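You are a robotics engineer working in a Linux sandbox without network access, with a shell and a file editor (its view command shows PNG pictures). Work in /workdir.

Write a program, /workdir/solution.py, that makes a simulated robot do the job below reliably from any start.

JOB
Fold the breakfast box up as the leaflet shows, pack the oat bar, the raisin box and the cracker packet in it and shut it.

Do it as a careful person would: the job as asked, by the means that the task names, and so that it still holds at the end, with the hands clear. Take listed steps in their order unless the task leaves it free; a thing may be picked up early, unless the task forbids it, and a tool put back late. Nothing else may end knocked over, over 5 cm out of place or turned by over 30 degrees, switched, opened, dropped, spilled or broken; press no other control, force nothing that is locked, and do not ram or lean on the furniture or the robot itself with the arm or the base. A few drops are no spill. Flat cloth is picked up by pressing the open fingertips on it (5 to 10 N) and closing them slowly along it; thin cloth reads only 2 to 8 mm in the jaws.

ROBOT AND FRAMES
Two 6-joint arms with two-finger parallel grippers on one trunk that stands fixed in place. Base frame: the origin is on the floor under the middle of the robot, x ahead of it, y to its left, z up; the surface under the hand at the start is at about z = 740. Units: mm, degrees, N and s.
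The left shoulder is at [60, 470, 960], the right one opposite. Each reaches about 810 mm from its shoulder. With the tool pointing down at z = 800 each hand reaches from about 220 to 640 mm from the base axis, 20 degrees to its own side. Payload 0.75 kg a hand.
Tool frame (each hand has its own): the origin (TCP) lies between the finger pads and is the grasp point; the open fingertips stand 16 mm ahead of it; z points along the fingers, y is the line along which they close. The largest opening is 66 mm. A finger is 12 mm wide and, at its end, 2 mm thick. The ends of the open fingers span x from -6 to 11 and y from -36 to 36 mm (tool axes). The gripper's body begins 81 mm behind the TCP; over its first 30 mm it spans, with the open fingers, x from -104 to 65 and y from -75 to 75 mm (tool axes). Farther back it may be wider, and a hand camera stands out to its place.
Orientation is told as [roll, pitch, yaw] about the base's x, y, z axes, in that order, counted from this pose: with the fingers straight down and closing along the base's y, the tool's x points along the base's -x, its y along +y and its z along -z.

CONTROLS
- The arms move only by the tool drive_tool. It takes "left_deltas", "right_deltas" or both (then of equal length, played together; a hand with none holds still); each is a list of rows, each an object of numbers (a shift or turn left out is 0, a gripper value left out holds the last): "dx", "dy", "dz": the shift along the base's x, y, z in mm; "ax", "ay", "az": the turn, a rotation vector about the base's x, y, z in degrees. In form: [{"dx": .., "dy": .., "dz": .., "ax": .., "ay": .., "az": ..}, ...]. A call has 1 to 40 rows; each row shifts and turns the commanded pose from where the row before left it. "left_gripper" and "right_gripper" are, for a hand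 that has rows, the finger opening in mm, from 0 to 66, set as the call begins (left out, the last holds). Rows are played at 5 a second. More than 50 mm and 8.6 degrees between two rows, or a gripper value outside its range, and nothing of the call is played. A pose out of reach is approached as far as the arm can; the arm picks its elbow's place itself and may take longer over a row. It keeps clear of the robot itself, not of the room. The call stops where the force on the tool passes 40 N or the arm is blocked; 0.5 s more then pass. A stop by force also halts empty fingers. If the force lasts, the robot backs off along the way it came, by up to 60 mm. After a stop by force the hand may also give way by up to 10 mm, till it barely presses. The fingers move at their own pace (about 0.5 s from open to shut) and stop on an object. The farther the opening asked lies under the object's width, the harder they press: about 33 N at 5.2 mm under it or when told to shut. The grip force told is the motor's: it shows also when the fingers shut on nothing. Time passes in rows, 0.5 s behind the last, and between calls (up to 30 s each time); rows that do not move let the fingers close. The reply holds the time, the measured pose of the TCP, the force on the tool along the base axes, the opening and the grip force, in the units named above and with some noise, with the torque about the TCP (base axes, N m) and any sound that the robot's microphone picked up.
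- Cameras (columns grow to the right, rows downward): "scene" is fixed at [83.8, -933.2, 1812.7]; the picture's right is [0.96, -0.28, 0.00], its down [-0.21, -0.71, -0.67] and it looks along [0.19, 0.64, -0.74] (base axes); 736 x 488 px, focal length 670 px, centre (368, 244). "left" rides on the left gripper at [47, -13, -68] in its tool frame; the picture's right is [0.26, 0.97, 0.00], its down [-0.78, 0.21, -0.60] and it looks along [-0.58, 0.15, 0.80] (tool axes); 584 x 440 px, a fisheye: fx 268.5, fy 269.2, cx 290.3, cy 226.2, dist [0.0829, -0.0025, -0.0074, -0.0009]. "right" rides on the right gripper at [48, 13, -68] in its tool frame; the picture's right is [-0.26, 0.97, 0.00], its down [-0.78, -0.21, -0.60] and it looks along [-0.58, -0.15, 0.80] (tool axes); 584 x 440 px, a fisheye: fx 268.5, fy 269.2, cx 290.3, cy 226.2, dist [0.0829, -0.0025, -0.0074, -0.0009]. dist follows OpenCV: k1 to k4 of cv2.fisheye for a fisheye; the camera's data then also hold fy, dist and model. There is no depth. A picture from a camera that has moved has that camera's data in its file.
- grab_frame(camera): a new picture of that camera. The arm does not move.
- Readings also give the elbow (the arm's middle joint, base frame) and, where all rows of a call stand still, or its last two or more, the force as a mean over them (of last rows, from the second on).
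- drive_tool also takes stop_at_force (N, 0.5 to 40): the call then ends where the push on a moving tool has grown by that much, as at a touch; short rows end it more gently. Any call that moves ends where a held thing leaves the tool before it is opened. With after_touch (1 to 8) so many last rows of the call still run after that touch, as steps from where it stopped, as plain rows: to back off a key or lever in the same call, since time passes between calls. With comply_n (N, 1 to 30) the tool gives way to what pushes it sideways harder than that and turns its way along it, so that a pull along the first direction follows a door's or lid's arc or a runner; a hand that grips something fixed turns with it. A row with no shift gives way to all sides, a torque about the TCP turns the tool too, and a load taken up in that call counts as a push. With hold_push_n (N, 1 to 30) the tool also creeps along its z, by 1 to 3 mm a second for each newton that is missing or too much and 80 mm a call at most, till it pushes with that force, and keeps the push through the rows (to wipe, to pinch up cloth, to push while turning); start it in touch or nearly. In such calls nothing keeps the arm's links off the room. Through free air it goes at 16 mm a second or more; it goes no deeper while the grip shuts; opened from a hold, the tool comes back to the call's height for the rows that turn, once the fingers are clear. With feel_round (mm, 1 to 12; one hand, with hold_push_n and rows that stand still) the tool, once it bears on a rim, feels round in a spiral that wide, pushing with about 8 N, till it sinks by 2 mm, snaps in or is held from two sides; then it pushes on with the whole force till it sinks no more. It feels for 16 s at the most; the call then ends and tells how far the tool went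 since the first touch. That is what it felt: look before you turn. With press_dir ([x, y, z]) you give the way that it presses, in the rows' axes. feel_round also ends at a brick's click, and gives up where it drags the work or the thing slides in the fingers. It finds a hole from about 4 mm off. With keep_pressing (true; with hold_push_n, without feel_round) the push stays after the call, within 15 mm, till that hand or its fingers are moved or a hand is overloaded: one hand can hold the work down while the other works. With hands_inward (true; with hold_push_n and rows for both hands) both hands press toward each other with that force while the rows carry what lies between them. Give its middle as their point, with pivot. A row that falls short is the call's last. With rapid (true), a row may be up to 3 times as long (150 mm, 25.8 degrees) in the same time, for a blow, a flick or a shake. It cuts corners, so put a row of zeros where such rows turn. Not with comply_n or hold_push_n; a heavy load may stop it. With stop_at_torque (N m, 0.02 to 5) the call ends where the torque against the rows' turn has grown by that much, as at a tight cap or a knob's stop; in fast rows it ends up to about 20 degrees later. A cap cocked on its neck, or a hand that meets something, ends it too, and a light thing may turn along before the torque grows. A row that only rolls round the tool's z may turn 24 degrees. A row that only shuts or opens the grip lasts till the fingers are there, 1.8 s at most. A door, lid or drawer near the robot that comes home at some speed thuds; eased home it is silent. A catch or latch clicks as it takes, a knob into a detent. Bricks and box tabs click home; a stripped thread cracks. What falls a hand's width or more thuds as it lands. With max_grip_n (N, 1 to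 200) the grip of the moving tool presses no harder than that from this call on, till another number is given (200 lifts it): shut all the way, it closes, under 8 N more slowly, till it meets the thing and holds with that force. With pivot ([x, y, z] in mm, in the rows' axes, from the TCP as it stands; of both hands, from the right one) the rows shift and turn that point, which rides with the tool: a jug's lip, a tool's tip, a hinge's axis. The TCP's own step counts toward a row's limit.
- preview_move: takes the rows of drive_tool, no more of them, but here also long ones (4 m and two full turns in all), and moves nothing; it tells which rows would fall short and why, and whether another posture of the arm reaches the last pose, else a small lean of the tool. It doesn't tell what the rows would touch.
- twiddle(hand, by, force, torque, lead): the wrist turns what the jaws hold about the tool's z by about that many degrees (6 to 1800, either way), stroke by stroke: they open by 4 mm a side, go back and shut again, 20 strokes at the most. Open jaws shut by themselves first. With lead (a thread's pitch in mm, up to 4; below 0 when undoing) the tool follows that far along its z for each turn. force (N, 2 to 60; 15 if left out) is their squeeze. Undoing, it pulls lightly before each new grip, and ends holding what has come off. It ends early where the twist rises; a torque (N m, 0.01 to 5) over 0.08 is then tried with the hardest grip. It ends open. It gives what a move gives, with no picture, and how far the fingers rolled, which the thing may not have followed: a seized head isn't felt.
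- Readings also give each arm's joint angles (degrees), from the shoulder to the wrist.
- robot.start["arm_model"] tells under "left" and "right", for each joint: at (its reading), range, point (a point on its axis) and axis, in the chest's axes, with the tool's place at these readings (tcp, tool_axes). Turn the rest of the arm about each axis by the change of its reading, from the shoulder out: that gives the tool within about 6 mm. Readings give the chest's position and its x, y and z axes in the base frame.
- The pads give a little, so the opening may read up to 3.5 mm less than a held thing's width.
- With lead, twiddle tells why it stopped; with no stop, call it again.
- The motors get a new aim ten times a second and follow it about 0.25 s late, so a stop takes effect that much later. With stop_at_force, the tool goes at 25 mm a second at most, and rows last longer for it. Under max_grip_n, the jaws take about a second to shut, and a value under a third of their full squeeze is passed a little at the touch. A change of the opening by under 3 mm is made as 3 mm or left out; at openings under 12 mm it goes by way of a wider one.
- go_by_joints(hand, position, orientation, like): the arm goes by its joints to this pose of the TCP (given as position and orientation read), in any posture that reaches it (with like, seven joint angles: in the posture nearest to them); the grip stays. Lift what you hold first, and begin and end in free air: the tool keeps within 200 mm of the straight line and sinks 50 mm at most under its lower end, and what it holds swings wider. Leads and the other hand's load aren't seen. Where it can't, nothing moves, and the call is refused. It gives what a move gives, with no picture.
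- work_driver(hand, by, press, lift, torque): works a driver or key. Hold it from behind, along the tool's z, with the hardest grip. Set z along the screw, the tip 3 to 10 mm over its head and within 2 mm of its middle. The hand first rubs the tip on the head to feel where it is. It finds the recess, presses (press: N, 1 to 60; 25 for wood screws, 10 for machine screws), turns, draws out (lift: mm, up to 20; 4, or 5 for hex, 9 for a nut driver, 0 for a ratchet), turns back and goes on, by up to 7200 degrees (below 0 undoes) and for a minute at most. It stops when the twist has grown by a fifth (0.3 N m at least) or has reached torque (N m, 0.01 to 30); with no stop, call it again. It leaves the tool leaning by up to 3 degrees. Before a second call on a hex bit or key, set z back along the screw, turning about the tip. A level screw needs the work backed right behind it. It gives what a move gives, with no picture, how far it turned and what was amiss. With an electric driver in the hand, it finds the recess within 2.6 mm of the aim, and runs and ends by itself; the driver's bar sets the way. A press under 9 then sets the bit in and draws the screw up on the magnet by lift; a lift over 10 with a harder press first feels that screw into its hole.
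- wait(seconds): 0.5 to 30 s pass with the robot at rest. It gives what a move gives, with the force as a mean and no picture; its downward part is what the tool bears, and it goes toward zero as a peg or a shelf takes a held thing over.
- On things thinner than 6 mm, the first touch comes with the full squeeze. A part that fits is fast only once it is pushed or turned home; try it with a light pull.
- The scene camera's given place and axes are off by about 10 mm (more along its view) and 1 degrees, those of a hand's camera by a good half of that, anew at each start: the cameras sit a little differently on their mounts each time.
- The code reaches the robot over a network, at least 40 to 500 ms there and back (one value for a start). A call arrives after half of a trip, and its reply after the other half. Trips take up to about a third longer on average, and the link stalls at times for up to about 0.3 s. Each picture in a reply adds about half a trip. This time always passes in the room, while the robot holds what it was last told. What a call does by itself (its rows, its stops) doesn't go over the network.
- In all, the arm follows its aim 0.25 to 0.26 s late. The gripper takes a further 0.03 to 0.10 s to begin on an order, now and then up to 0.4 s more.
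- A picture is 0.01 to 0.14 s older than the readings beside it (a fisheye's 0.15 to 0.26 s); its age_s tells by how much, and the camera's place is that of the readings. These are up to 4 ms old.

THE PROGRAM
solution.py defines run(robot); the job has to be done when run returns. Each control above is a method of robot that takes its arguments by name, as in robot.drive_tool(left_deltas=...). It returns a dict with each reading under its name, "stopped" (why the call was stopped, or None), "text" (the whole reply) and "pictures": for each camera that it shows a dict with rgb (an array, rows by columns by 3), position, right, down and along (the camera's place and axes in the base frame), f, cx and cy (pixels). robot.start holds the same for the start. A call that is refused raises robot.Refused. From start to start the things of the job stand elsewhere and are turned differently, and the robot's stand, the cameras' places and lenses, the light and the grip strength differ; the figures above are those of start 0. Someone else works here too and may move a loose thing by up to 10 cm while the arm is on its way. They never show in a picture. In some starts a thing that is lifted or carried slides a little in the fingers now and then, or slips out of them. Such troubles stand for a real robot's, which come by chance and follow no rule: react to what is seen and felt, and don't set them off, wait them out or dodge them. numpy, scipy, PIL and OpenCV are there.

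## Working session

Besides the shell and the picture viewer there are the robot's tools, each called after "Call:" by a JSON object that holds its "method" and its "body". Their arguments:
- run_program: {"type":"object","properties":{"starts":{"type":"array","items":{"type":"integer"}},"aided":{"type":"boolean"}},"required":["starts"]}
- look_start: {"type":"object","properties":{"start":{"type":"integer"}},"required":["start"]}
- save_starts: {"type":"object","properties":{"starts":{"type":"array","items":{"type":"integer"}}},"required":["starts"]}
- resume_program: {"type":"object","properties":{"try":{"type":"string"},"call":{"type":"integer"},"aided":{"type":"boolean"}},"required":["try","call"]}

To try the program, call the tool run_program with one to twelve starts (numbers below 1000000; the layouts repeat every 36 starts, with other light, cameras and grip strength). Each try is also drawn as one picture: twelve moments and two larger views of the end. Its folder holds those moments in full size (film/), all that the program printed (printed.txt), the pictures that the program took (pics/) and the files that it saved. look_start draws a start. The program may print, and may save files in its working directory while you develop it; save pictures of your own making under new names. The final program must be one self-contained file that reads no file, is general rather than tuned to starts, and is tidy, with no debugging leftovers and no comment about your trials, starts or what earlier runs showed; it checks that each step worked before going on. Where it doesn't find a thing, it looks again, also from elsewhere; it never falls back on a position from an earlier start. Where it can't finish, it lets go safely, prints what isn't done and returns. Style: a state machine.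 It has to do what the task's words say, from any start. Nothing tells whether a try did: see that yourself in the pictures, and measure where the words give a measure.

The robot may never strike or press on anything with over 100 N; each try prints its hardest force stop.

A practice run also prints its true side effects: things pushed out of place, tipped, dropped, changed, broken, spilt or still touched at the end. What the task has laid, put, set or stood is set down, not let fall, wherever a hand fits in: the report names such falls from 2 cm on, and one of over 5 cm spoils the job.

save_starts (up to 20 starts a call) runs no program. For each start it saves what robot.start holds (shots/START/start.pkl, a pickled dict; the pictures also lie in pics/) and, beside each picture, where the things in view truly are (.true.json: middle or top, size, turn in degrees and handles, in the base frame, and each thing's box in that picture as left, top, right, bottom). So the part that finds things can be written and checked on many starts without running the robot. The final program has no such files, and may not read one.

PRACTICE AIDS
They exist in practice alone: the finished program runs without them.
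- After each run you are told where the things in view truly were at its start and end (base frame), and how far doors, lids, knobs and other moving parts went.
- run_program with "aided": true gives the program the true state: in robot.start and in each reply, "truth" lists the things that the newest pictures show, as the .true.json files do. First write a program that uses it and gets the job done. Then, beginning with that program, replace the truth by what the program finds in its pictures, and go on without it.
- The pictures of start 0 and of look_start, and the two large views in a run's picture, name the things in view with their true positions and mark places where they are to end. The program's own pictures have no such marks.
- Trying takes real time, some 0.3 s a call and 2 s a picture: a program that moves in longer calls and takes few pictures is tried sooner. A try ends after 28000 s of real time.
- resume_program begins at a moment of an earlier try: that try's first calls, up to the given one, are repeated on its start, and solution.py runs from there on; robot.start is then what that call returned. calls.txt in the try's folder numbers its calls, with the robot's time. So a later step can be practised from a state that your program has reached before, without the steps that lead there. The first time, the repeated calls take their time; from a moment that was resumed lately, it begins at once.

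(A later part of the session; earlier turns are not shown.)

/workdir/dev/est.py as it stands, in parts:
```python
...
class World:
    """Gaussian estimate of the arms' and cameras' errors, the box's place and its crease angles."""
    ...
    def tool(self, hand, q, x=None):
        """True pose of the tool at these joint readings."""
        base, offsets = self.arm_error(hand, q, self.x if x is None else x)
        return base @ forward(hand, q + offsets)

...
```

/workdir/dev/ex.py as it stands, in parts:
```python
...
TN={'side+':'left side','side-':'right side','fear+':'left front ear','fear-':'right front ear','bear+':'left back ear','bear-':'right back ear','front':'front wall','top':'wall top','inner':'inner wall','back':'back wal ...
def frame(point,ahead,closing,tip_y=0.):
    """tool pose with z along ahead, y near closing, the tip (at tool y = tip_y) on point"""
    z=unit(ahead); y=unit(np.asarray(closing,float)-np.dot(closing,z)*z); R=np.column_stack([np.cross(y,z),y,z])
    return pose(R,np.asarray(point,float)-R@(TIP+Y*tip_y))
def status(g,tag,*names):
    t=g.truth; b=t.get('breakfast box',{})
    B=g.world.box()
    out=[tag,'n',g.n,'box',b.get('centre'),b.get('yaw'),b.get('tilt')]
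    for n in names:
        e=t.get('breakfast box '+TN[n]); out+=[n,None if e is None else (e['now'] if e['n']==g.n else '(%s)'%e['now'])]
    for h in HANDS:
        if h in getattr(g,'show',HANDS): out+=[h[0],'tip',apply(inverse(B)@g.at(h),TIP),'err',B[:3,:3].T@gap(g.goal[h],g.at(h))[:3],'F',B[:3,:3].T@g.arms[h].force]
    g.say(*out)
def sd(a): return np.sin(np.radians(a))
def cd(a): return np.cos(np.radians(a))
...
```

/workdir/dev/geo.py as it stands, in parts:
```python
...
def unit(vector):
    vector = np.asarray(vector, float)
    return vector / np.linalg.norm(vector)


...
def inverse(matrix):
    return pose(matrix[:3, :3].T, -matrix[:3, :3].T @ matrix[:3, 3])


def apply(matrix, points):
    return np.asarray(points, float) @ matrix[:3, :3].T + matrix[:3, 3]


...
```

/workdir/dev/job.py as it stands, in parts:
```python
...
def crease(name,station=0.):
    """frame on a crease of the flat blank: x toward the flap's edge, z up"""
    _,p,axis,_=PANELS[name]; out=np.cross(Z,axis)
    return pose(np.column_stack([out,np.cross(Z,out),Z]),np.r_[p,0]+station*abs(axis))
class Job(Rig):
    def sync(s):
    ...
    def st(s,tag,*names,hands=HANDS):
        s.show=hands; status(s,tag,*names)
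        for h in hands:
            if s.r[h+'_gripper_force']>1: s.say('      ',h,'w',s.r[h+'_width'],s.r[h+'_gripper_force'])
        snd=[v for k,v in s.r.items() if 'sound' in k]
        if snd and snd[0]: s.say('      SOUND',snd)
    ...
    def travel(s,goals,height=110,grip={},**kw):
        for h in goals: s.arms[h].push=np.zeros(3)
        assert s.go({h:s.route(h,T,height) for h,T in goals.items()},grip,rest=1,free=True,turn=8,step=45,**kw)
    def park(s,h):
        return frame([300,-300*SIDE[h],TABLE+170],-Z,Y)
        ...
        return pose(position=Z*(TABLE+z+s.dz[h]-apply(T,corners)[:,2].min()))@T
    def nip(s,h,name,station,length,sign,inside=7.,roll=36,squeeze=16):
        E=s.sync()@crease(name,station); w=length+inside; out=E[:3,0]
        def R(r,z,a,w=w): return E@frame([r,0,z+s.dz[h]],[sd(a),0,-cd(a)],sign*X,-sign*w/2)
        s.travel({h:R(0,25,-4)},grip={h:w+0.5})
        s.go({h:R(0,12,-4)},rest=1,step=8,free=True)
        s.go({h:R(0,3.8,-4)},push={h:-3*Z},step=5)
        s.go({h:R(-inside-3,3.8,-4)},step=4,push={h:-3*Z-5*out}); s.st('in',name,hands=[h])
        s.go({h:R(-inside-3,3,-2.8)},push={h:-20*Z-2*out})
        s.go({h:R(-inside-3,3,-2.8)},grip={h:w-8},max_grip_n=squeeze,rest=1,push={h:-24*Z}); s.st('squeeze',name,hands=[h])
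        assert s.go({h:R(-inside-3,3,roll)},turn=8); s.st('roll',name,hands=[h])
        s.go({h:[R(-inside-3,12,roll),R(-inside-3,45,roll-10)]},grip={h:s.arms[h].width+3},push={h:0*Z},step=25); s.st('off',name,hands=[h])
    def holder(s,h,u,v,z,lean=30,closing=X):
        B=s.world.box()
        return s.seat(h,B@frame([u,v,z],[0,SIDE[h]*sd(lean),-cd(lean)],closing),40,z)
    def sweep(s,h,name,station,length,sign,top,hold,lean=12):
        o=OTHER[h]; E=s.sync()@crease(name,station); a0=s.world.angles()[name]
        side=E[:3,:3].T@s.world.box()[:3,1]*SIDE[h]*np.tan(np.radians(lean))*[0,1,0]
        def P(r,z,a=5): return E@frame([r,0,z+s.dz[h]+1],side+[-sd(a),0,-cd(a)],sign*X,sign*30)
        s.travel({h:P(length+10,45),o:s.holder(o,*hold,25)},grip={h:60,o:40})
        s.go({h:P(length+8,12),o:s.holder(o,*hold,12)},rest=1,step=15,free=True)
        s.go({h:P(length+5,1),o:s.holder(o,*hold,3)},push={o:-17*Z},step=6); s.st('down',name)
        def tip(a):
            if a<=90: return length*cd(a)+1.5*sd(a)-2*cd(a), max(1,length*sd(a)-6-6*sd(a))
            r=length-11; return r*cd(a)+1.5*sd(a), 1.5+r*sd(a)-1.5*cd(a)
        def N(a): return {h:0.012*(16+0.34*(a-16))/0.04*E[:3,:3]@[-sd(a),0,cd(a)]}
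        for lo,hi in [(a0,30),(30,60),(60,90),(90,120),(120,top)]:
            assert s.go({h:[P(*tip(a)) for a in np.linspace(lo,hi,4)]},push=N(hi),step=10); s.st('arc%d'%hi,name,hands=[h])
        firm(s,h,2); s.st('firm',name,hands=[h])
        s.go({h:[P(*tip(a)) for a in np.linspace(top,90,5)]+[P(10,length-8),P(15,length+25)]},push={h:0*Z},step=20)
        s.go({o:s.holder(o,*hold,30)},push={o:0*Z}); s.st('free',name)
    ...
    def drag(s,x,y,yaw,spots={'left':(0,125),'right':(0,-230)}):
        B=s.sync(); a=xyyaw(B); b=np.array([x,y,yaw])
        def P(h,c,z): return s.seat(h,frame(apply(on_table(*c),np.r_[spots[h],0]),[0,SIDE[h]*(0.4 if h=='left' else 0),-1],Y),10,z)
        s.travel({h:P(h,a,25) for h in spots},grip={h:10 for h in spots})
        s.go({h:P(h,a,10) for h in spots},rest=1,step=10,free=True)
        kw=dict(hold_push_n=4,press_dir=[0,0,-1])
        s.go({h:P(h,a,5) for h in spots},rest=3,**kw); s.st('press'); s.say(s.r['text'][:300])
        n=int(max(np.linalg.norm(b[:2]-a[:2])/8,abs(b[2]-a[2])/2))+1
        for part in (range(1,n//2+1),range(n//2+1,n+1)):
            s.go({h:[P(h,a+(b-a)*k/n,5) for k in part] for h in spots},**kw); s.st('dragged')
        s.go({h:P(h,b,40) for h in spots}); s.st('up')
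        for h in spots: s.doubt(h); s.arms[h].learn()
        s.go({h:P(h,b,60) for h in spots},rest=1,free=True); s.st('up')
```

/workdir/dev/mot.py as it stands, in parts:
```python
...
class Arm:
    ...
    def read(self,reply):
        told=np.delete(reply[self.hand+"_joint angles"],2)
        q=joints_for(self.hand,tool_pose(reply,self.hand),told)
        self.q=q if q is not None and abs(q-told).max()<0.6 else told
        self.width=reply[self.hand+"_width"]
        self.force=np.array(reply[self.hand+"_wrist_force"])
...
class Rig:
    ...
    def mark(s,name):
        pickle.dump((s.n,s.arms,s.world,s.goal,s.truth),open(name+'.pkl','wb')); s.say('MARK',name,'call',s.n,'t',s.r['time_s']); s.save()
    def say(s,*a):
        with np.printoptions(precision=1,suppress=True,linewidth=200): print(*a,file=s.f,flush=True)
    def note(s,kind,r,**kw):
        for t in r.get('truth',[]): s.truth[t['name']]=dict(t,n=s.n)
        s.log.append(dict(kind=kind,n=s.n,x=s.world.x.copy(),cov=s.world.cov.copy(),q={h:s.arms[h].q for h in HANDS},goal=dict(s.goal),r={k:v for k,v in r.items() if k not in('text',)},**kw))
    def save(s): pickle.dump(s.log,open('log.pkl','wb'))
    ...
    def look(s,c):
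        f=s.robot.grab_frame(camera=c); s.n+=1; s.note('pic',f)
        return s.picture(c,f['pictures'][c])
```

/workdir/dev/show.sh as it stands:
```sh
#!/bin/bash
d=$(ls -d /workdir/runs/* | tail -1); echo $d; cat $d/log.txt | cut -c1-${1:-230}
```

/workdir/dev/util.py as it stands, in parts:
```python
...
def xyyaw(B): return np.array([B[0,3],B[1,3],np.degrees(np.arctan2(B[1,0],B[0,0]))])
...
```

```bash
cd /workdir; dev/show.sh 300
```

```text
/workdir/runs/018_start10
[("left joints allow a turn about the tool's z of", [200.0, -150.0]), ("right joints allow a turn about the tool's z of", [50.0, -290.0])]
press n 11 box [335.0, -23.0, 741.0] 175.0 0 l tip [ -2.4 127.2   6.3] err [-2.2  2.1 -2.6] F [-8.2  7.6 10.3] r tip [  -3.1 -233.2    3.6] err [-2.9 -3.  -2.7] F [-4.  -4.  12.9]
       left w 10.3 1.2
time_s: 20.7
left_position: [345.2, 117.2, 756.7]
left_orientation: [-19.7, 4.2, -0.5]
left_wrist_force: [-7.5, 8.3, 10.3]
left_mean force: [-7.0, 7.83, 10.98]
left_ft_torque: [0.04, -0.14, 0.09]
left_width: 10.3
left_gripper_force: 1.2
left_joint angles: [43.6, 34.7, 0.0, 105.0, 31.9, 33.7, 18.0]
l
dragged n 12 box [343.0, -27.0, 742.0] 175.0 0 l tip [ 21.4 110.8   6.5] err [-0.2 -1.8 -2.4] F [-8.8  5.7  7. ] r tip [  33.  -240.1    3.4] err [-2.5  2.  -2.9] F [-8.  -4.7  6.7]
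dragged n 13 box [370.0, -43.0, 742.0] 177.0 0 l tip [48.5 95.   6.5] err [-0.2 -2.  -2.4] F [-8.4  6.9  6. ] r tip [  77.7 -253.4    3.4] err [-2.2  3.3 -2.9] F [-7.8 -5.3  8.3]
up n 14 box [370.0, -43.0, 742.0] 177.0 0 l tip [49.4 94.9 39.3] err [ 0.7 -2.1 -4.6] F [ 1.6 -1.3 -5.1] r tip [  80.4 -254.9   36.9] err [ 0.3  1.7 -4.4] F [-1.6 -1.  -5.3]
up n 15 box [370.0, -43.0, 742.0] 177.0 0 l tip [48.5 96.8 63.8] err [-0.1 -0.2 -0.1] F [ 0.1  0.3 -5.2] r tip [  80.6 -256.1   62.6] err [0.6 0.5 1.3] F [-1.2 -0.  -5.5]
MARK dragged call 16 t 29.0
in n 20 box [368.0, -43.0, 741.0] 177.0 0 side+ -0.0 r tip [114.3 -81.8   3.1] err [ 0.3 -1.8 -0.1] F [13.5 10.  -1.1]
squeeze n 22 box [368.0, -43.0, 741.0] 177.0 0 side+ 0.1 r tip [114.3 -82.4   2.5] err [ 0.2 -2.3 -0.5] F [10.   9.1 14.1]
       right w 53.5 13.0
roll n 23 box [368.0, -43.0, 741.0] 176.0 0 side+ 4.7 r tip [105.5 -83.   17.5] err [-3.  -2.9 -2.9] F [ 4.1  6.2 14.4]
off n 24 box [364.0, -46.0, 741.0] 176.0 0 side+ 4.7 r tip [112.1 -79.4  59.5] err [0.6 0.6 1. ] F [ 0.5  0.  -5.8]
in n 28 box [363.0, -45.0, 741.0] 176.0 0 side+ 4.7 r tip [114.8 -81.6   3.3] err [ 0.9 -1.7  0.1] F [ 9.7  6.9 -0.9]
       right w 56.1 1.6
squeeze n 30 box [360.0, -45.0, 741.0] 176.0 0 side+ 5.2 r tip [113.  -81.5   2.3] err [-1.1 -1.4 -0.7] F [10.4  8.7 14. ]
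       right w 52.5 10.3
roll n 31 box [356.0, -46.0, 741.0] 176.0 0 side+ 29.9 r tip [105.1 -82.3  19.3] err [-1.8 -2.2 -3.3] F [ 1.6  2.3 16.7]
off n 32 box [353.0, -48.0, 741.0] 175.0 0 side+ 22.8 r tip [111.3 -80.1  60.9] err [ 1.3 -0.1 -0.1] F [-0.3 -0.6 -5.5]
down n 36 box [353.0, -48.0, 741.0] 175.0 0 side+ 22.8 l tip [-36.5 -52.2   5.8] err [-1.4  2.6 -1.1] F [-8.  12.4 24.7] r tip [121.8 -76.3   6.2] err [ 1.9 -0.6  0.5] F [2.1 1.2 2.7]
arc30 n 37 box [353.0, -48.0, 741.0] 175.0 0 side+ 25.3 r tip [110.1 -73.2  24.2] err [2.6 2.3 4.3] F [10.2  7.3 -6. ]
arc60 n 38 box [353.0, -49.0, 741.0] 175.0 0 side+ 52.5 r tip [ 95.3 -74.6  42.5] err [4.2 0.8 7.1] F [14.9  9.9 -3.4]
       right w 61.8 3.5
arc90 n 39 box [352.0, -50.0, 741.0] 175.0 0 side+ 87.4 r tip [ 68.  -78.3  44. ] err [ 0.1 -2.8  2.9] F [12.6  6.7 -0.2]
       right w 61.6 2.4
arc120 n 40 box [352.0, -50.0, 741.0] 175.0 0 side+ 122.9 r tip [ 45.7 -79.1  38.5] err [-3.1 -3.4 -0.8] F [12.6  7.4  2.4]
       right w 61.2 1.7
arc149 n 41 box [352.0, -50.0, 741.0] 175.0 0 side+ 141.6 r tip [ 38.6 -82.4  28.6] err [ 3.3 -6.7  1.8] F [ 8.2  1.8 21.7]
firm n 43 box [352.0, -50.0, 741.0] 175.0 0 side+ 148.5 r tip [ 36.  -81.9  25.3] err [ 0.8 -6.2 -1.5] F [ 0.6 -8.4 19.6]
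free n 45 box [352.0, -48.0, 741.0] 175.0 0 side+ 80.9 l tip [-36.6 -54.2  30.4] err [-1.5  0.7 -3.4] F [ 6.4 -8.8 -4.3] r tip [ 82.1 -74.2  78.3] err [0.5 1.4 0.3] F [-0.2 -0.2 -5.5]
MARK side1 call 47 t 77.5
in n 52 box [352.0, -48.0, 741.0] 175.0 0 side- 0.1 r tip [-107.4  -38.7   65.4] err [ 6.6  1.2 62.3] F [-2.3 -6.2  3. ]
squeeze n 54 box [352.0, -48.0, 741.0] 175.0 0 side- 0.1 r tip [-115.4  -49.1   49.7] err [-1.1 -8.5 46.7] F [-0.2 -1.6  2.5]
roll n 55 box [352.0, -48.0, 741.0] 175.0 0 side- 0.1 r tip [-107.7  -48.3   65. ] err [ 1.  -7.9 44.4] F [-5.6 -7.4  1.5]
off n 56 box [352.0, -48.0, 741.0] 175.0 0 side- 0.1 r tip [-108.8  -34.   127.9] err [ 2.5  5.6 69.6] F [ 6.8 10.1 -1.5]
in n 60 box [352.0, -48.0, 741.0] 175.0 0 side- 0.1 r tip [-105.9  -37.4   65.4] err [ 8.   2.2 62.3] F [-1.4 -6.4  1.3]
squeeze n 62 box [352.0, -48.0, 741.0] 175.0 0 side- 0.1 r tip [-114.3  -48.5   49.3] err [-0.  -8.2 46.3] F [-1.1 -2.   1.8]
roll n 63 box [352.0, -48.0, 741.0] 175.0 0 side- 0.1 r tip [-104.4  -46.6   67.8] err [ 2.5 -6.5 45.2] F [-5.7 -7.4  2. ]
off n 64 box [352.0, -48.0, 741.0] 175.0 0 side- 0.1 r tip [-105.6  -30.4  132.7] err [ 4.2  8.8 72.1] F [ 6.5  9.6 -1.6]
down n 68 box [352.0, -48.0, 741.0] 175.0 0 side- 0.1 l tip [ 32.8 -16.5   6. ] err [-2.1  3.3 -0.8] F [-8.4 10.8 12.7] r tip [-121.1  -37.6   68.8] err [-1.4  2.2 63. ] F [0.6 1.6 3.5]
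arc30 n 69 box [352.0, -48.0, 741.0] 175.0 0 side- 0.1 r tip [-102.6  -29.8   98.1] err [ 4.4  9.6 78.1] F [ 0.7  2.6 -4. ]
arc60 n 70 box [352.0, -48.0, 741.0] 175.0 0 side- 0.1 r tip [-80.7 -32.4 113. ] err [ 9.9  7.1 77.5] F [ 0.   0.6 -5.9]
arc90 n 71 box [352.0, -48.0, 741.0] 175.0 0 side- 0.1 r tip [-55.9 -43.  105. ] err [11.7 -3.  63.9] F [-3.7 -7.9  1.3]
arc120 n 72 box [353.0, -49.0, 741.0] 175.0 0 side- 0.1 r tip [-40.6 -48.6  95.9] err [ 8.4 -8.3 56.5] F [-4.3 -7.8 -0.5]
arc149 n 73 box [353.0, -48.0, 741.0] 175.0 0 side- 0.1 r tip [-36.4 -46.6  83.4] err [-1.3 -6.3 56.6] F [ -9.3 -10.8  13.1]
firm n 75 box [356.0, -46.0, 741.0] 175.0 0 side- 0.1 r tip [-33.8 -41.2  84. ] err [ 1.4 -1.3 57.1] F [ -5.6 -12.9   9.8]
free n 77 box [356.0, -47.0, 741.0] 175.0 0 side- 0.1 l tip [ 39.5 -23.1  45.2] err [ 4.4 -2.9 11.2] F [ 0.5 -1.3 -4.1] r tip [-82.7 -39.8 148. ] err [-1.4  0.  69.9] F [ 0.7  0.9 -5.2]
MARK side2 call 79 t 128.3
```

```bash
cd /workdir; python3 - <<'EOF'
s=open('dev/job.py').read()
s=s.replace("hold_push_n=4","hold_push_n=7").replace("; s.say(s.r['text'][:300])","")
s=s.replace("s.st('arc%d'%hi,name,hands=[h])","s.st('arc%d'%hi,name,hands=[h]) if hi in(30,top) else 0")
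s=s.replace("; s.st('in',name,hands=[h])","").replace("; s.st('off',name,hands=[h])","").replace("; s.st('down',name)","").replace("; s.st('up')","").replace("; s.st('press')","")
s=s.replace("if s.r[h+'_gripper_force']>1:","if s.r[h+'_gripper_force']>4:")
s=s.replace("s.say(s.r","s.say(s.r")
s+='''    def place(s,x,y,yaw,tol=8):
        for k in range(3):
            a=xyyaw(s.sync())
            if np.linalg.norm(a[:2]-[x,y])<tol and abs(a[2]-yaw)<2.5: return
            s.drag(x,y,yaw)
'''
open('dev/job.py','w').write(s)
s=open('dev/ex.py').read()
s=s.replace("out=[tag,'n',g.n,'box',b.get('centre'),b.get('yaw'),b.get('tilt')]","out=[tag,g.n,'box','%d,%d,%d'%(*b['centre'][:2],b['yaw']-180)+('' if not b['tilt'] else ' tilt%d'%b['tilt'])]")
s=s.replace("'F',B[:3,:3].T@g.arms[h].force]","'F',(B[:3,:3].T@g.arms[h].force).round().astype(int)]")
open('dev/ex.py','w').write(s)
EOF
cat > solution.py <<'EOF'
import sys; sys.path.insert(0,'/workdir/dev')
from job import *
def run(robot):
    g=Job(robot,'/workdir/runs/006_start10/near.pkl'); g.dz={'left':1.3,'right':1.3}
    try:
        g.place(392,-55,0)
        g.travel({'left':g.park('left')})
        g.nip('right','side-',-40,48.3,1); g.nip('right','side-',-40,48.3,1,roll=42)
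        g.look('right')
        g.sweep('right','side-',-40,48.3,1,149,(35,-20))
        g.look('right'); g.look('left'); g.mark('side1')
        g.place(375,-55,0)
        g.travel({'left':g.park('left')})
        g.nip('right','side+',-80,48.3,-1); g.nip('right','side+',-80,48.3,-1,roll=42)
        g.look('right')
        g.sweep('right','side+',-75,48.3,-1,149,(-35,-55),lean=15)
        g.look('right'); g.look('left'); g.mark('side2')
    except (Unreachable,AssertionError) as e: g.say('FAIL',repr(e))
    g.save()
EOF
```

```text
(no output)
```

Call:
{"method": "resume_program", "body": {"try": "runs/006_start10", "call": 8, "aided": true}}

```text
start 10: the program ran to its end; ended at 169 s after 99 calls; force stops 0; side effects: none; picture: runs/019_start10/film.png
truly, at the start (base frame, mm): breakfast box middle [335.0, -22.0, 741.0], turned 175.0 degrees; oat bar middle [253.0, 392.0, 750.0], turned -6.0 degrees; breakfast box inside top [335.0, -24.0, 743.0], turned 175.0 degrees; raisin box middle [420.0, 389.0, 749.0], turned 81.0 degrees; cracker packet middle [583.0, 158.0, 750.0], turned 11.0 degrees; breakfast box right side middle [215.0, -12.0, 741.0], turned to 0.0 degrees (shut 90.0, open 0.0); breakfast box back wall middle [324.0, -148.0, 741.0], turned to -0.0 degrees (shut 90.0, open 0.0); breakfast box front wall middle [346.0, 103.0, 741.0], turned to -0.0 degrees (shut 90.0, open 0.0); breakfast box right back ear middle [204.0, -136.0, 741.0], turned to 0.0 degrees (shut 90.0, open 0.0); breakfast box right front ear middle [226.0, 115.0, 741.0], turned to -0.0 degrees (shut 90.0, open 0.0); breakfast box wall top middle [348.0, 130.0, 741.0], turned to -0.0 degrees (shut 90.0, open 0.0); breakfast box left side middle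 [455.0, -33.0, 741.0], turned to 0.0 degrees (shut 90.0, open 0.0); breakfast box inner wall middle [351.0, 157.0, 741.0], turned to 0.0 degrees (shut 90.0, open 0.0); breakfast box left back ear middle [444.0, -158.0, 741.0], turned to 0.0 degrees (shut 90.0, open 0.0); breakfast box left front ear middle [466.0, 94.0, 741.0], turned to -0.0 degrees (shut 90.0, open 0.0); breakfast box lid middle [313.0, -268.0, 741.0], turned to 0.0 degrees (shut 90.0, open 0.0)
truly, at the end (base frame, mm): breakfast box middle [365.0, -62.0, 741.0], turned 177.0 degrees; oat bar middle [253.0, 392.0, 750.0], turned -6.0 degrees; breakfast box inside top [365.0, -64.0, 743.0], turned 177.0 degrees; raisin box middle [420.0, 389.0, 749.0], turned 81.0 degrees; cracker packet middle [583.0, 158.0, 750.0], turned 11.0 degrees; breakfast box left back ear middle [464.0, -192.0, 764.0], turned to -10.9 degrees (shut 90.0, open 0.0); breakfast box back wall middle [358.0, -188.0, 742.0], turned to 0.0 degrees (shut 90.0, open 0.0); breakfast box left side middle [465.0, -68.0, 765.0], turned to 80.3 degrees (shut 90.0, open 0.0); breakfast box right side middle [244.0, -56.0, 742.0], turned to 0.2 degrees (shut 90.0, open 0.0); breakfast box right back ear middle [238.0, -181.0, 742.0], turned to 0.3 degrees (shut 90.0, open 0.0); breakfast box front wall middle [371.0, 63.0, 742.0], turned to 0.0 degrees (shut 90.0, open 0.0); breakfast box left lid wing middle [463.0, -317.0, 742.0], turned to 0.1 degrees (shut 90.0, open 0.0); breakfast box wall top middle [373.0, 91.0, 742.0], turned to 0.4 degrees (shut 90.0, open 0.0); breakfast box lid middle [352.0, -308.0, 742.0], turned to -0.0 degrees (shut 90.0, open 0.0); breakfast box right lid wing middle [241.0, -306.0, 742.0], turned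 to 0.2 degrees (shut 90.0, open 0.0); breakfast box inner wall middle [374.0, 117.0, 742.0], turned to -0.0 degrees (shut 90.0, open 0.0)
truly, parts that move: breakfast box right side turns from 90 (shut) to 0 (open) degrees: 0 at the start, 0 to 0.2 on the way, 0.2 at the end; breakfast box back wall turns from 90 (shut) to 0 (open) degrees: -0 at the start, -0.1 to 0.2 on the way, 0 at the end; breakfast box front wall turns from 90 (shut) to 0 (open) degrees: -0 at the start, -0.1 to 0.2 on the way, 0 at the end; breakfast box right back ear turns from 90 (shut) to 0 (open) degrees: 0 at the start, 0 to 0.4 on the way, 0.3 at the end; breakfast box right front ear turns from 90 (shut) to 0 (open) degrees: -0 at the start, -0 to -0 on the way, 0 at the end; breakfast box wall top turns from 90 (shut) to 0 (open) degrees: -0 at the start, -0 to 0.4 on the way, 0.4 at the end; breakfast box left side turns from 90 (shut) to 0 (open) degrees: 0 at the start, 0 to 147 on the way, 80.3 at the end; breakfast box inner wall turns from 90 (shut) to 0 (open) degrees: 0 at the start, 0 to 0 on the way, -0 at the end
```

```bash
cd /workdir; dev/show.sh 300
```

```text
/workdir/runs/019_start10
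dragged 12 box 348,-28,-4 l tip [ 22.6 111.2   6.2] err [ 0.9 -1.5 -2.7] F [-9  8 10] r tip [  31.4 -238.5    3.2] err [-4.2  3.7 -3.1] F [-11  -6  14]
dragged 13 box 376,-46,-2 l tip [49.  94.5  6.1] err [ 0.4 -2.3 -2.8] F [-9  7  8] r tip [  76.9 -252.5    3.4] err [-3.   4.2 -2.9] F [-10  -4  12]
dragged 19 box 382,-49,-2 l tip [  4.7 121.2   6.2] err [ 1.1 -0.6 -2.8] F [-8  7  8] r tip [   6.  -233.4    3.3] err [-2.5 -0.2 -3.1] F [-9 -3  6]
dragged 20 box 392,-53,-1 l tip [ 13.  116.4   6. ] err [ 1.9  0.9 -2.9] F [-8  8 10] r tip [  21.9 -235.9    3.1] err [-3.8  3.4 -3.2] F [-11  -4  11]
squeeze 29 box 392,-53,-1 side- 0.1 r tip [-119.8  -40.3    2.6] err [-5.7 -0.1 -0.4] F [-4 -2 31]
roll 30 box 392,-53,-1 side- 0.1 r tip [-112.5  -40.4   17.2] err [-3.8 -0.1 -3.3] F [-7 -6 26]
squeeze 37 box 393,-54,-1 side- 0.2 r tip [-119.9  -39.2    2.8] err [-5.8  0.9 -0.2] F [-4 -3 32]
roll 38 box 393,-54,-1 side- 0.1 r tip [-111.1  -39.5   19.1] err [-4.2  0.8 -3.6] F [-7 -5 26]
arc30 44 box 394,-56,-1 side- 0.2 r tip [-100.9  -35.5   26. ] err [6.3 4.8 6. ] F [ 3  3 -5]
arc149 48 box 394,-57,-1 side- 0.2 r tip [-33.1 -52.4  12.4] err [  2.4 -11.4 -14.4] F [-5 -6  2]
firm 50 box 394,-57,-1 side- 0.2 r tip [-35.2 -42.7  16.8] err [  0.3  -2.  -10. ] F [ 0  0 -4]
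free 52 box 392,-55,-1 side- 0.2 l tip [ 32.6 -18.7  27.2] err [-2.3  1.2 -6.7] F [ 7 -7 -4] r tip [-81.  -41.9  75.7] err [ 0.6 -1.3 -2.4] F [ 1  1 -6]
MARK side1 call 54 t 85.4
dragged 58 box 392,-55,-1 l tip [ -1.3 125.3   6.2] err [ 4.8  0.5 -2.7] F [ 8 -5  0] r tip [  -0.7 -231.5    3.4] err [ 3.9 -1.5 -2.9] F [ 8  3 -3]
dragged 59 box 389,-55,-1 l tip [ -4.7 126.    6.1] err [13.6  1.6 -2.9] F [ 9 -5  2] r tip [  -4.6 -231.2    3.6] err [ 9.5 -1.2 -2.7] F [9 3 3]
dragged 65 box 387,-55,0 l tip [ -1.5 126.    6. ] err [ 4.6  1.6 -2.9] F [ 8 -4 -2] r tip [  -2.9 -231.4    3.3] err [ 2.1 -1.1 -3. ] F [ 6  3 -5]
dragged 66 box 386,-55,0 l tip [ -2.6 126.5   5.9] err [ 9.5  2.5 -3. ] F [ 9 -7 -1] r tip [  -4.3 -230.5    3.5] err [ 5.6  0.2 -2.8] F [7 4 0]
dragged 72 box 386,-55,0 l tip [ -0.8 125.6   6.1] err [ 4.6  0.8 -2.8] F [ 7 -5 -2] r tip [  -0.8 -231.     3.6] err [ 3.6 -1.  -2.7] F [ 8  4 -4]
dragged 73 box 384,-55,0 l tip [ -1.9 125.6   6.3] err [ 8.9  1.  -2.7] F [ 9 -5 -2] r tip [  -2.8 -230.8    3.6] err [ 6.  -0.7 -2.7] F [8 3 0]
squeeze 82 box 381,-55,-1 side+ 0.2 r tip [114.2 -82.5   2.4] err [ 0.1 -2.5 -0.6] F [ 3  2 15]
       right w 53.2 12.5
roll 83 box 381,-56,-1 side+ 6.3 r tip [105.6 -83.3  17.2] err [-2.9 -3.2 -3.2] F [ 4  6 16]
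squeeze 90 box 375,-58,-1 side+ 6.7 r tip [114.2 -82.8   2.4] err [ 0.1 -2.8 -0.5] F [ 3  0 14]
       right w 52.9 12.2
roll 91 box 373,-59,-2 side+ 52.7 r tip [104.8 -83.4  20.2] err [-2.  -3.4 -2.4] F [ 6  4 12]
arc30 97 box 366,-62,-2 side+ 26.0 r tip [110.2 -74.   23.8] err [2.7 1.5 3.9] F [11  6 -6]
arc149 101 box 366,-64,-3 side+ 140.7 r tip [ 38.2 -83.6  28.9] err [ 2.9 -7.9  2.1] F [ 9  2 17]
firm 103 box 365,-64,-3 side+ 147.0 r tip [ 36.5 -83.   25.9] err [ 1.3 -7.3 -0.9] F [ 1 -8 16]
free 105 box 365,-62,-3 side+ 80.3 l tip [-38.5 -53.5  27.8] err [-3.4  1.3 -6. ] F [ 2 -3 -5] r tip [ 81.5 -76.1  78.1] err [ 0.  -0.4  0.1] F [-1  0 -5]
MARK side2 call 107 t 168.0
```

```bash
cd /workdir; cat > dev/lg.py <<'EOF'
import sys; sys.path.insert(0,'/workdir/dev')
from job import *
from util import *
def load(run):
    return pickle.load(open(glob.glob('/workdir/runs/%03d*'%run)[0]+'/log.pkl','rb'))
def trace(run,h,a,b,*names):
    W=World()
    for e in load(run):
        if a<=e['n']<=b and e['kind']=='move':
            W.x=e['x']; B=W.box(); T=inverse(B)@W.tool(h,e['q'][h]); w=e['r'][h+'_width']; G=inverse(B)@e['goal'][h]
            t={x['name']:x for x in e['r'].get('truth',[])}
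            print(e['n'],'w',w,e['r'][h+'_gripper_force'],'tips',apply(T,TIP-Y*w/2),apply(T,TIP+Y*w/2),'err',gap(G,T),'F',(B[:3,:3].T@e['r'][h+'_wrist_force']).round(),[t.get('breakfast box '+TN[n],{}).get('now') for n in names])
if __name__=='__main__': trace(int(sys.argv[1]),sys.argv[2],int(sys.argv[3]),int(sys.argv[4]),*sys.argv[5:])
EOF
python3 dev/lg.py 19 right 24 31 side-; python3 dev/lg.py 19 right 77 83 side+
```

```text
24 w 55.8 0.0 tips [-96.8 -39.9  24.4] [-152.4  -40.1   20.7] err [-0.5 -0.  -1.8 -0.1  0.2  0.2] F [1. 2. 3.] [0.0]
25 w 55.8 0.0 tips [-96.1 -40.9  12.2] [-151.7  -40.6    8.2] err [ 0.2 -0.8 -1.2  0.  -0.1 -0.3] F [1. 2. 3.] [0.0]
26 w 55.9 0.5 tips [-97.  -42.1   5.1] [-152.8  -42.     1.4] err [-0.7 -2.   0.  -0.4  0.2 -0.1] F [ 1.  1. 14.] [0.0]
27 w 57.4 3.6 tips [-95.1 -40.    5. ] [-152.3  -42.1    1.4] err [-9.6 -0.8 -0.1 -1.2  0.4  2. ] F [-10. -12.  13.] [0.0]
28 w 54.6 0.1 tips [-95.5 -39.8   3.7] [-150.   -41.     1.4] err [-8.6 -0.2 -0.5 -0.9  0.3  1.2] F [-10. -10.  26.] [0.1]
29 w 49.0 3.3 tips [-95.3 -39.9   3.7] [-144.3  -40.7    1.5] err [-5.7 -0.1 -0.4 -0.7  0.2  0.9] F [-4. -2. 31.] [0.1]
30 w 43.9 0.2 tips [-94.7 -40.2   4.5] [-130.4  -40.5   30. ] err [-3.8 -0.1 -3.3 -0.7 -0.5  0.9] F [-7. -6. 26.] [0.1]
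31 w 46.9 0.0 tips [-88.9 -40.3  48. ] [-131.   -40.2   68.7] err [ 1.4 -0.3 -0.1  0.1  0.2 -0.1] F [ 7. 10. -4.] [0.1]
77 w 55.9 0.0 tips [152.2 -79.3  25.6] [ 96.4 -79.2  29.3] err [ 0.2  0.7  3.   0.1 -0.2 -0.1] F [2. 1. 3.] [0.1]
78 w 55.9 0.0 tips [151.7 -79.5  11. ] [ 96.  -79.4  14.7] err [-0.3  0.5  1.5  0.1 -0.2 -0.1] F [0. 1. 3.] [0.1]
79 w 55.9 0.1 tips [150.  -80.7   0.9] [ 94.3 -80.7   4.8] err [-1.9 -0.7 -0.3 -0.2  0.1 -0. ] F [-12.  -8.   6.] [0.1]
80 w 56.5 0.4 tips [142.1 -82.2   0.9] [ 85.8 -82.    5.2] err [ 0.  -2.1 -0.1 -0.2  0.4 -0.1] F [16.  9. -0.] [-0.0]
81 w 56.2 1.0 tips [141.8 -82.1   0.9] [ 85.7 -82.1   3.8] err [-0.3 -2.1 -0.6  0.1  0.1 -0. ] F [ 6.  5. 11.] [0.0]
82 w 53.2 12.5 tips [140.7 -82.5   1.1] [ 87.6 -82.6   3.7] err [ 0.1 -2.5 -0.6 -0.1 -0.   0.1] F [ 3.  2. 15.] [0.2]
83 w 44.9 0.0 tips [124.  -83.7  30. ] [ 87.2 -82.8   4.4] err [-2.9 -3.2 -3.2  0.4  1.2 -1.1] F [ 4.  6. 16.] [6.3]
```

```bash
cd /workdir; python3 - <<'EOF'
s=open('dev/job.py').read()
a=s.index('    def nip('); b=s.index('    def holder(')
s=s[:a]+'''    def jaws(s,h,w,**kw):
        s.r=s.robot.drive_tool(**{h+'_deltas':[{'dx':0.0}],h+'_gripper':float(w)},**kw); s.n+=1
        for k in HANDS: s.arms[k].read(s.r)
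        s.note('move',s.r)
    def nip(s,h,name,station,length,sign,inside=8.,roll=36,squeeze=18):
        E=s.sync()@crease(name,station); w=min(66,length+inside+7); tilt=-np.degrees(2.6/w)
        def R(z,a,w): return E@frame([-inside,0,z+s.dz[h]],[sd(a),0,-cd(a)],sign*X,-sign*w/2)
        s.travel({h:R(25,tilt,w)},grip={h:w})
        s.go({h:R(10,tilt,w)},rest=1,step=8,free=True)
        s.go({h:R(3,tilt,w)},step=5,push={h:-8*Z})
        s.go({h:[R(3,tilt,w-2),R(3,tilt,w-5)]},push={h:-20*Z},grip={h:w-4})
        s.jaws(h,length-8,max_grip_n=squeeze); s.st('squeeze',name,hands=[h])
        w=s.arms[h].width
        assert s.go({h:R(3,roll,w-2)},turn=8); s.st('roll',name,hands=[h])
        s.go({h:[R(12,roll,w),R(45,roll-10,w)]},grip={h:s.arms[h].width+3},push={h:0*Z},step=25)
'''+s[b:]
s=s.replace("for k in part] for h in spots},**kw)","for k in part] for h in spots},push={h:4*unit(P(h,b,5)[:3,3]-P(h,a,5)[:3,3]) for h in spots},**kw)")
s=s.replace("s.go({h:P(h,b,40) for h in spots})","s.go({h:P(h,b,40) for h in spots},push={h:0*Z for h in spots})")
open('dev/job.py','w').write(s)
EOF
```

```text
(no output)
```

Call:
{"method": "resume_program", "body": {"try": "runs/006_start10", "call": 8, "aided": true}}

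```text
start 10: the program ran to its end; ended at 71 s after 28 calls; force stops 1, the hardest at 40 N; side effects: early box right side is still touched; picture: runs/020_start10/film.png
truly, at the start (base frame, mm): breakfast box middle [335.0, -22.0, 741.0], turned 175.0 degrees; oat bar middle [253.0, 392.0, 750.0], turned -6.0 degrees; breakfast box inside top [335.0, -24.0, 743.0], turned 175.0 degrees; raisin box middle [420.0, 389.0, 749.0], turned 81.0 degrees; cracker packet middle [583.0, 158.0, 750.0], turned 11.0 degrees; breakfast box right side middle [215.0, -12.0, 741.0], turned to 0.0 degrees (shut 90.0, open 0.0); breakfast box back wall middle [324.0, -148.0, 741.0], turned to -0.0 degrees (shut 90.0, open 0.0); breakfast box front wall middle [346.0, 103.0, 741.0], turned to -0.0 degrees (shut 90.0, open 0.0); breakfast box right back ear middle [204.0, -136.0, 741.0], turned to 0.0 degrees (shut 90.0, open 0.0); breakfast box right front ear middle [226.0, 115.0, 741.0], turned to -0.0 degrees (shut 90.0, open 0.0); breakfast box wall top middle [348.0, 130.0, 741.0], turned to -0.0 degrees (shut 90.0, open 0.0); breakfast box left side middle [455.0, -33.0, 741.0], turned to 0.0 degrees (shut 90.0, open 0.0); breakfast box inner wall middle [351.0, 157.0, 741.0], turned to 0.0 degrees (shut 90.0, open 0.0); breakfast box left back ear middle [444.0, -158.0, 741.0], turned to 0.0 degrees (shut 90.0, open 0.0); breakfast box left front ear middle [466.0, 94.0, 741.0], turned to -0.0 degrees (shut 90.0, open 0.0); breakfast box lid middle [313.0, -268.0, 741.0], turned to 0.0 degrees (shut 90.0, open 0.0)
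truly, at the end (base frame, mm): breakfast box middle [398.0, -52.0, 741.0], turned 179.0 degrees; oat bar middle [253.0, 392.0, 750.0], turned -6.0 degrees; breakfast box inside top [398.0, -54.0, 743.0], turned 179.0 degrees; raisin box middle [420.0, 389.0, 749.0], turned 81.0 degrees; cracker packet middle [583.0, 158.0, 750.0], turned 11.0 degrees; breakfast box right side middle [289.0, -50.0, 763.0], turned to 60.5 degrees (shut 90.0, open 0.0); breakfast box right back ear middle [287.0, -175.0, 762.0], turned to 0.1 degrees (shut 90.0, open 0.0); breakfast box back wall middle [395.0, -178.0, 742.0], turned to 0.2 degrees (shut 90.0, open 0.0); breakfast box right front ear middle [292.0, 78.0, 762.0], turned to 0.0 degrees (shut 90.0, open 0.0); breakfast box front wall middle [400.0, 74.0, 742.0], turned to 0.4 degrees (shut 90.0, open 0.0); breakfast box right lid wing middle [282.0, -299.0, 742.0], turned to 0.1 degrees (shut 90.0, open 0.0); breakfast box wall top middle [401.0, 101.0, 742.0], turned to 0.3 degrees (shut 90.0, open 0.0); breakfast box left side middle [518.0, -55.0, 742.0], turned to 0.0 degrees (shut 90.0, open 0.0); breakfast box lid middle [393.0, -298.0, 742.0], turned to -0.2 degrees (shut 90.0, open 0.0); breakfast box left back ear middle [515.0, -180.0, 742.0], turned to 0.0 degrees (shut 90.0, open 0.0); breakfast box inner wall middle [401.0, 128.0, 742.0], turned to -0.0 degrees (shut 90.0, open 0.0)
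truly, parts that move: breakfast box right side turns from 90 (shut) to 0 (open) degrees: 0 at the start, 0 to 60.5 on the way, 60.5 at the end; breakfast box back wall turns from 90 (shut) to 0 (open) degrees: -0 at the start, -0.1 to 0.2 on the way, 0.2 at the end; breakfast box front wall turns from 90 (shut) to 0 (open) degrees: -0 at the start, -0.1 to 0.4 on the way, 0.4 at the end; breakfast box right back ear turns from 90 (shut) to 0 (open) degrees: 0 at the start, 0 to 0.1 on the way, 0.1 at the end; breakfast box right front ear turns from 90 (shut) to 0 (open) degrees: -0 at the start, -0 to -0 on the way, 0 at the end; breakfast box wall top turns from 90 (shut) to 0 (open) degrees: -0 at the start, -0 to 0.4 on the way, 0.3 at the end; breakfast box left side turns from 90 (shut) to 0 (open) degrees: 0 at the start, 0 to 0 on the way, 0 at the end; breakfast box inner wall turns from 90 (shut) to 0 (open) degrees: 0 at the start, 0 to 0 on the way, -0 at the end
```

```bash
cd /workdir; dev/show.sh 300
```

```text
/workdir/runs/020_start10
dragged 12 box 347,-25,-4 l tip [ 27.  110.3   6.6] err [ 5.2 -2.2 -2.3] F [-7  6  5] r tip [  34.6 -238.     3.3] err [-1.   4.1 -3. ] F [-11  -5  13]
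dragged 13 box 376,-44,-2 l tip [54.  93.1  6.1] err [ 5.1 -3.7 -2.8] F [-9  7  8] r tip [  81.  -252.6    3.4] err [ 0.9  4.  -2.9] F [-9 -4 12]
dragged 19 box 382,-47,-2 l tip [  6.9 119.5   6.5] err [ 2.6 -1.5 -2.4] F [-5  5  4] r tip [  10.4 -234.8    3.3] err [ 1.7 -1.1 -3. ] F [-6 -5  3]
dragged 20 box 392,-52,-1 l tip [ 17.5 111.5   6.1] err [ 4.9 -1.8 -2.8] F [-10   9  10] r tip [  25.  -237.6    2.9] err [-0.9  3.6 -3.4] F [-13  -4  17]
squeeze 28 box 391,-51,-1 side- 0.2 r tip [-117.9  -42.4    2.7] err [-0.3 -2.3 -0.4] F [-4 -7 27]
       right w 53.5 16.5
roll 29 box 395,-51,-1 side- 38.0 r tip [-113.   -42.3   18.3] err [-3.7 -2.1 -1.2] F [-8 -9 24]
       right w 44.1 8.5
squeeze 35 box 395,-52,-1 side- 15.3 r tip [-116.1  -42.7    2.7] err [ 1.5 -2.5 -0.4] F [-2 -7 27]
       right w 51.8 16.6
STOP stopped in row 6 (right hand): the force on the tool passed its limit at 40 N (the readings are from after the stop); the commanded pose is now the measured one
FAIL AssertionError()
```

```bash
cd /workdir; ls; ls dev; wc -l dev/*.py; cat solution.py; ls runs | tail -5
```

```text
dev
mont.py
pics
runs
shots
solution.py
start0
t1.py
t2.py
W10.pkl
W17.pkl
__pycache__
cal.pkl
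est.py
ex.py
geo.py
job.py
lg.py
mot.py
scenecams.pkl
show.sh
t10.py
t3.py
t4.py
t5.py
t6.py
t7.py
t8.py
t9.py
util.py
vis.py
  111 dev/est.py
   30 dev/ex.py
  226 dev/geo.py
  104 dev/job.py
   13 dev/lg.py
  122 dev/mot.py
   16 dev/t10.py
   21 dev/t3.py
   25 dev/t4.py
   29 dev/t5.py
   31 dev/t6.py
   19 dev/t7.py
   25 dev/t8.py
   17 dev/t9.py
   39 dev/util.py
  187 dev/vis.py
 1015 total
import sys; sys.path.insert(0,'/workdir/dev')
from job import *
def run(robot):
    g=Job(robot,'/workdir/runs/006_start10/near.pkl'); g.dz={'left':1.3,'right':1.3}
    try:
        g.place(392,-55,0)
        g.travel({'left':g.park('left')})
        g.nip('right','side-',-40,48.3,1); g.nip('right','side-',-40,48.3,1,roll=42)
        g.look('right')
        g.sweep('right','side-',-40,48.3,1,149,(35,-20))
        g.look('right'); g.look('left'); g.mark('side1')
        g.place(375,-55,0)
        g.travel({'left':g.park('left')})
        g.nip('right','side+',-80,48.3,-1); g.nip('right','side+',-80,48.3,-1,roll=42)
        g.look('right')
        g.sweep('right','side+',-75,48.3,-1,149,(-35,-55),lean=15)
        g.look('right'); g.look('left'); g.mark('side2')
    except (Unreachable,AssertionError) as e: g.say('FAIL',repr(e))
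    g.save()
016_start10
017_start10
018_start10
019_start10
020_start10
```

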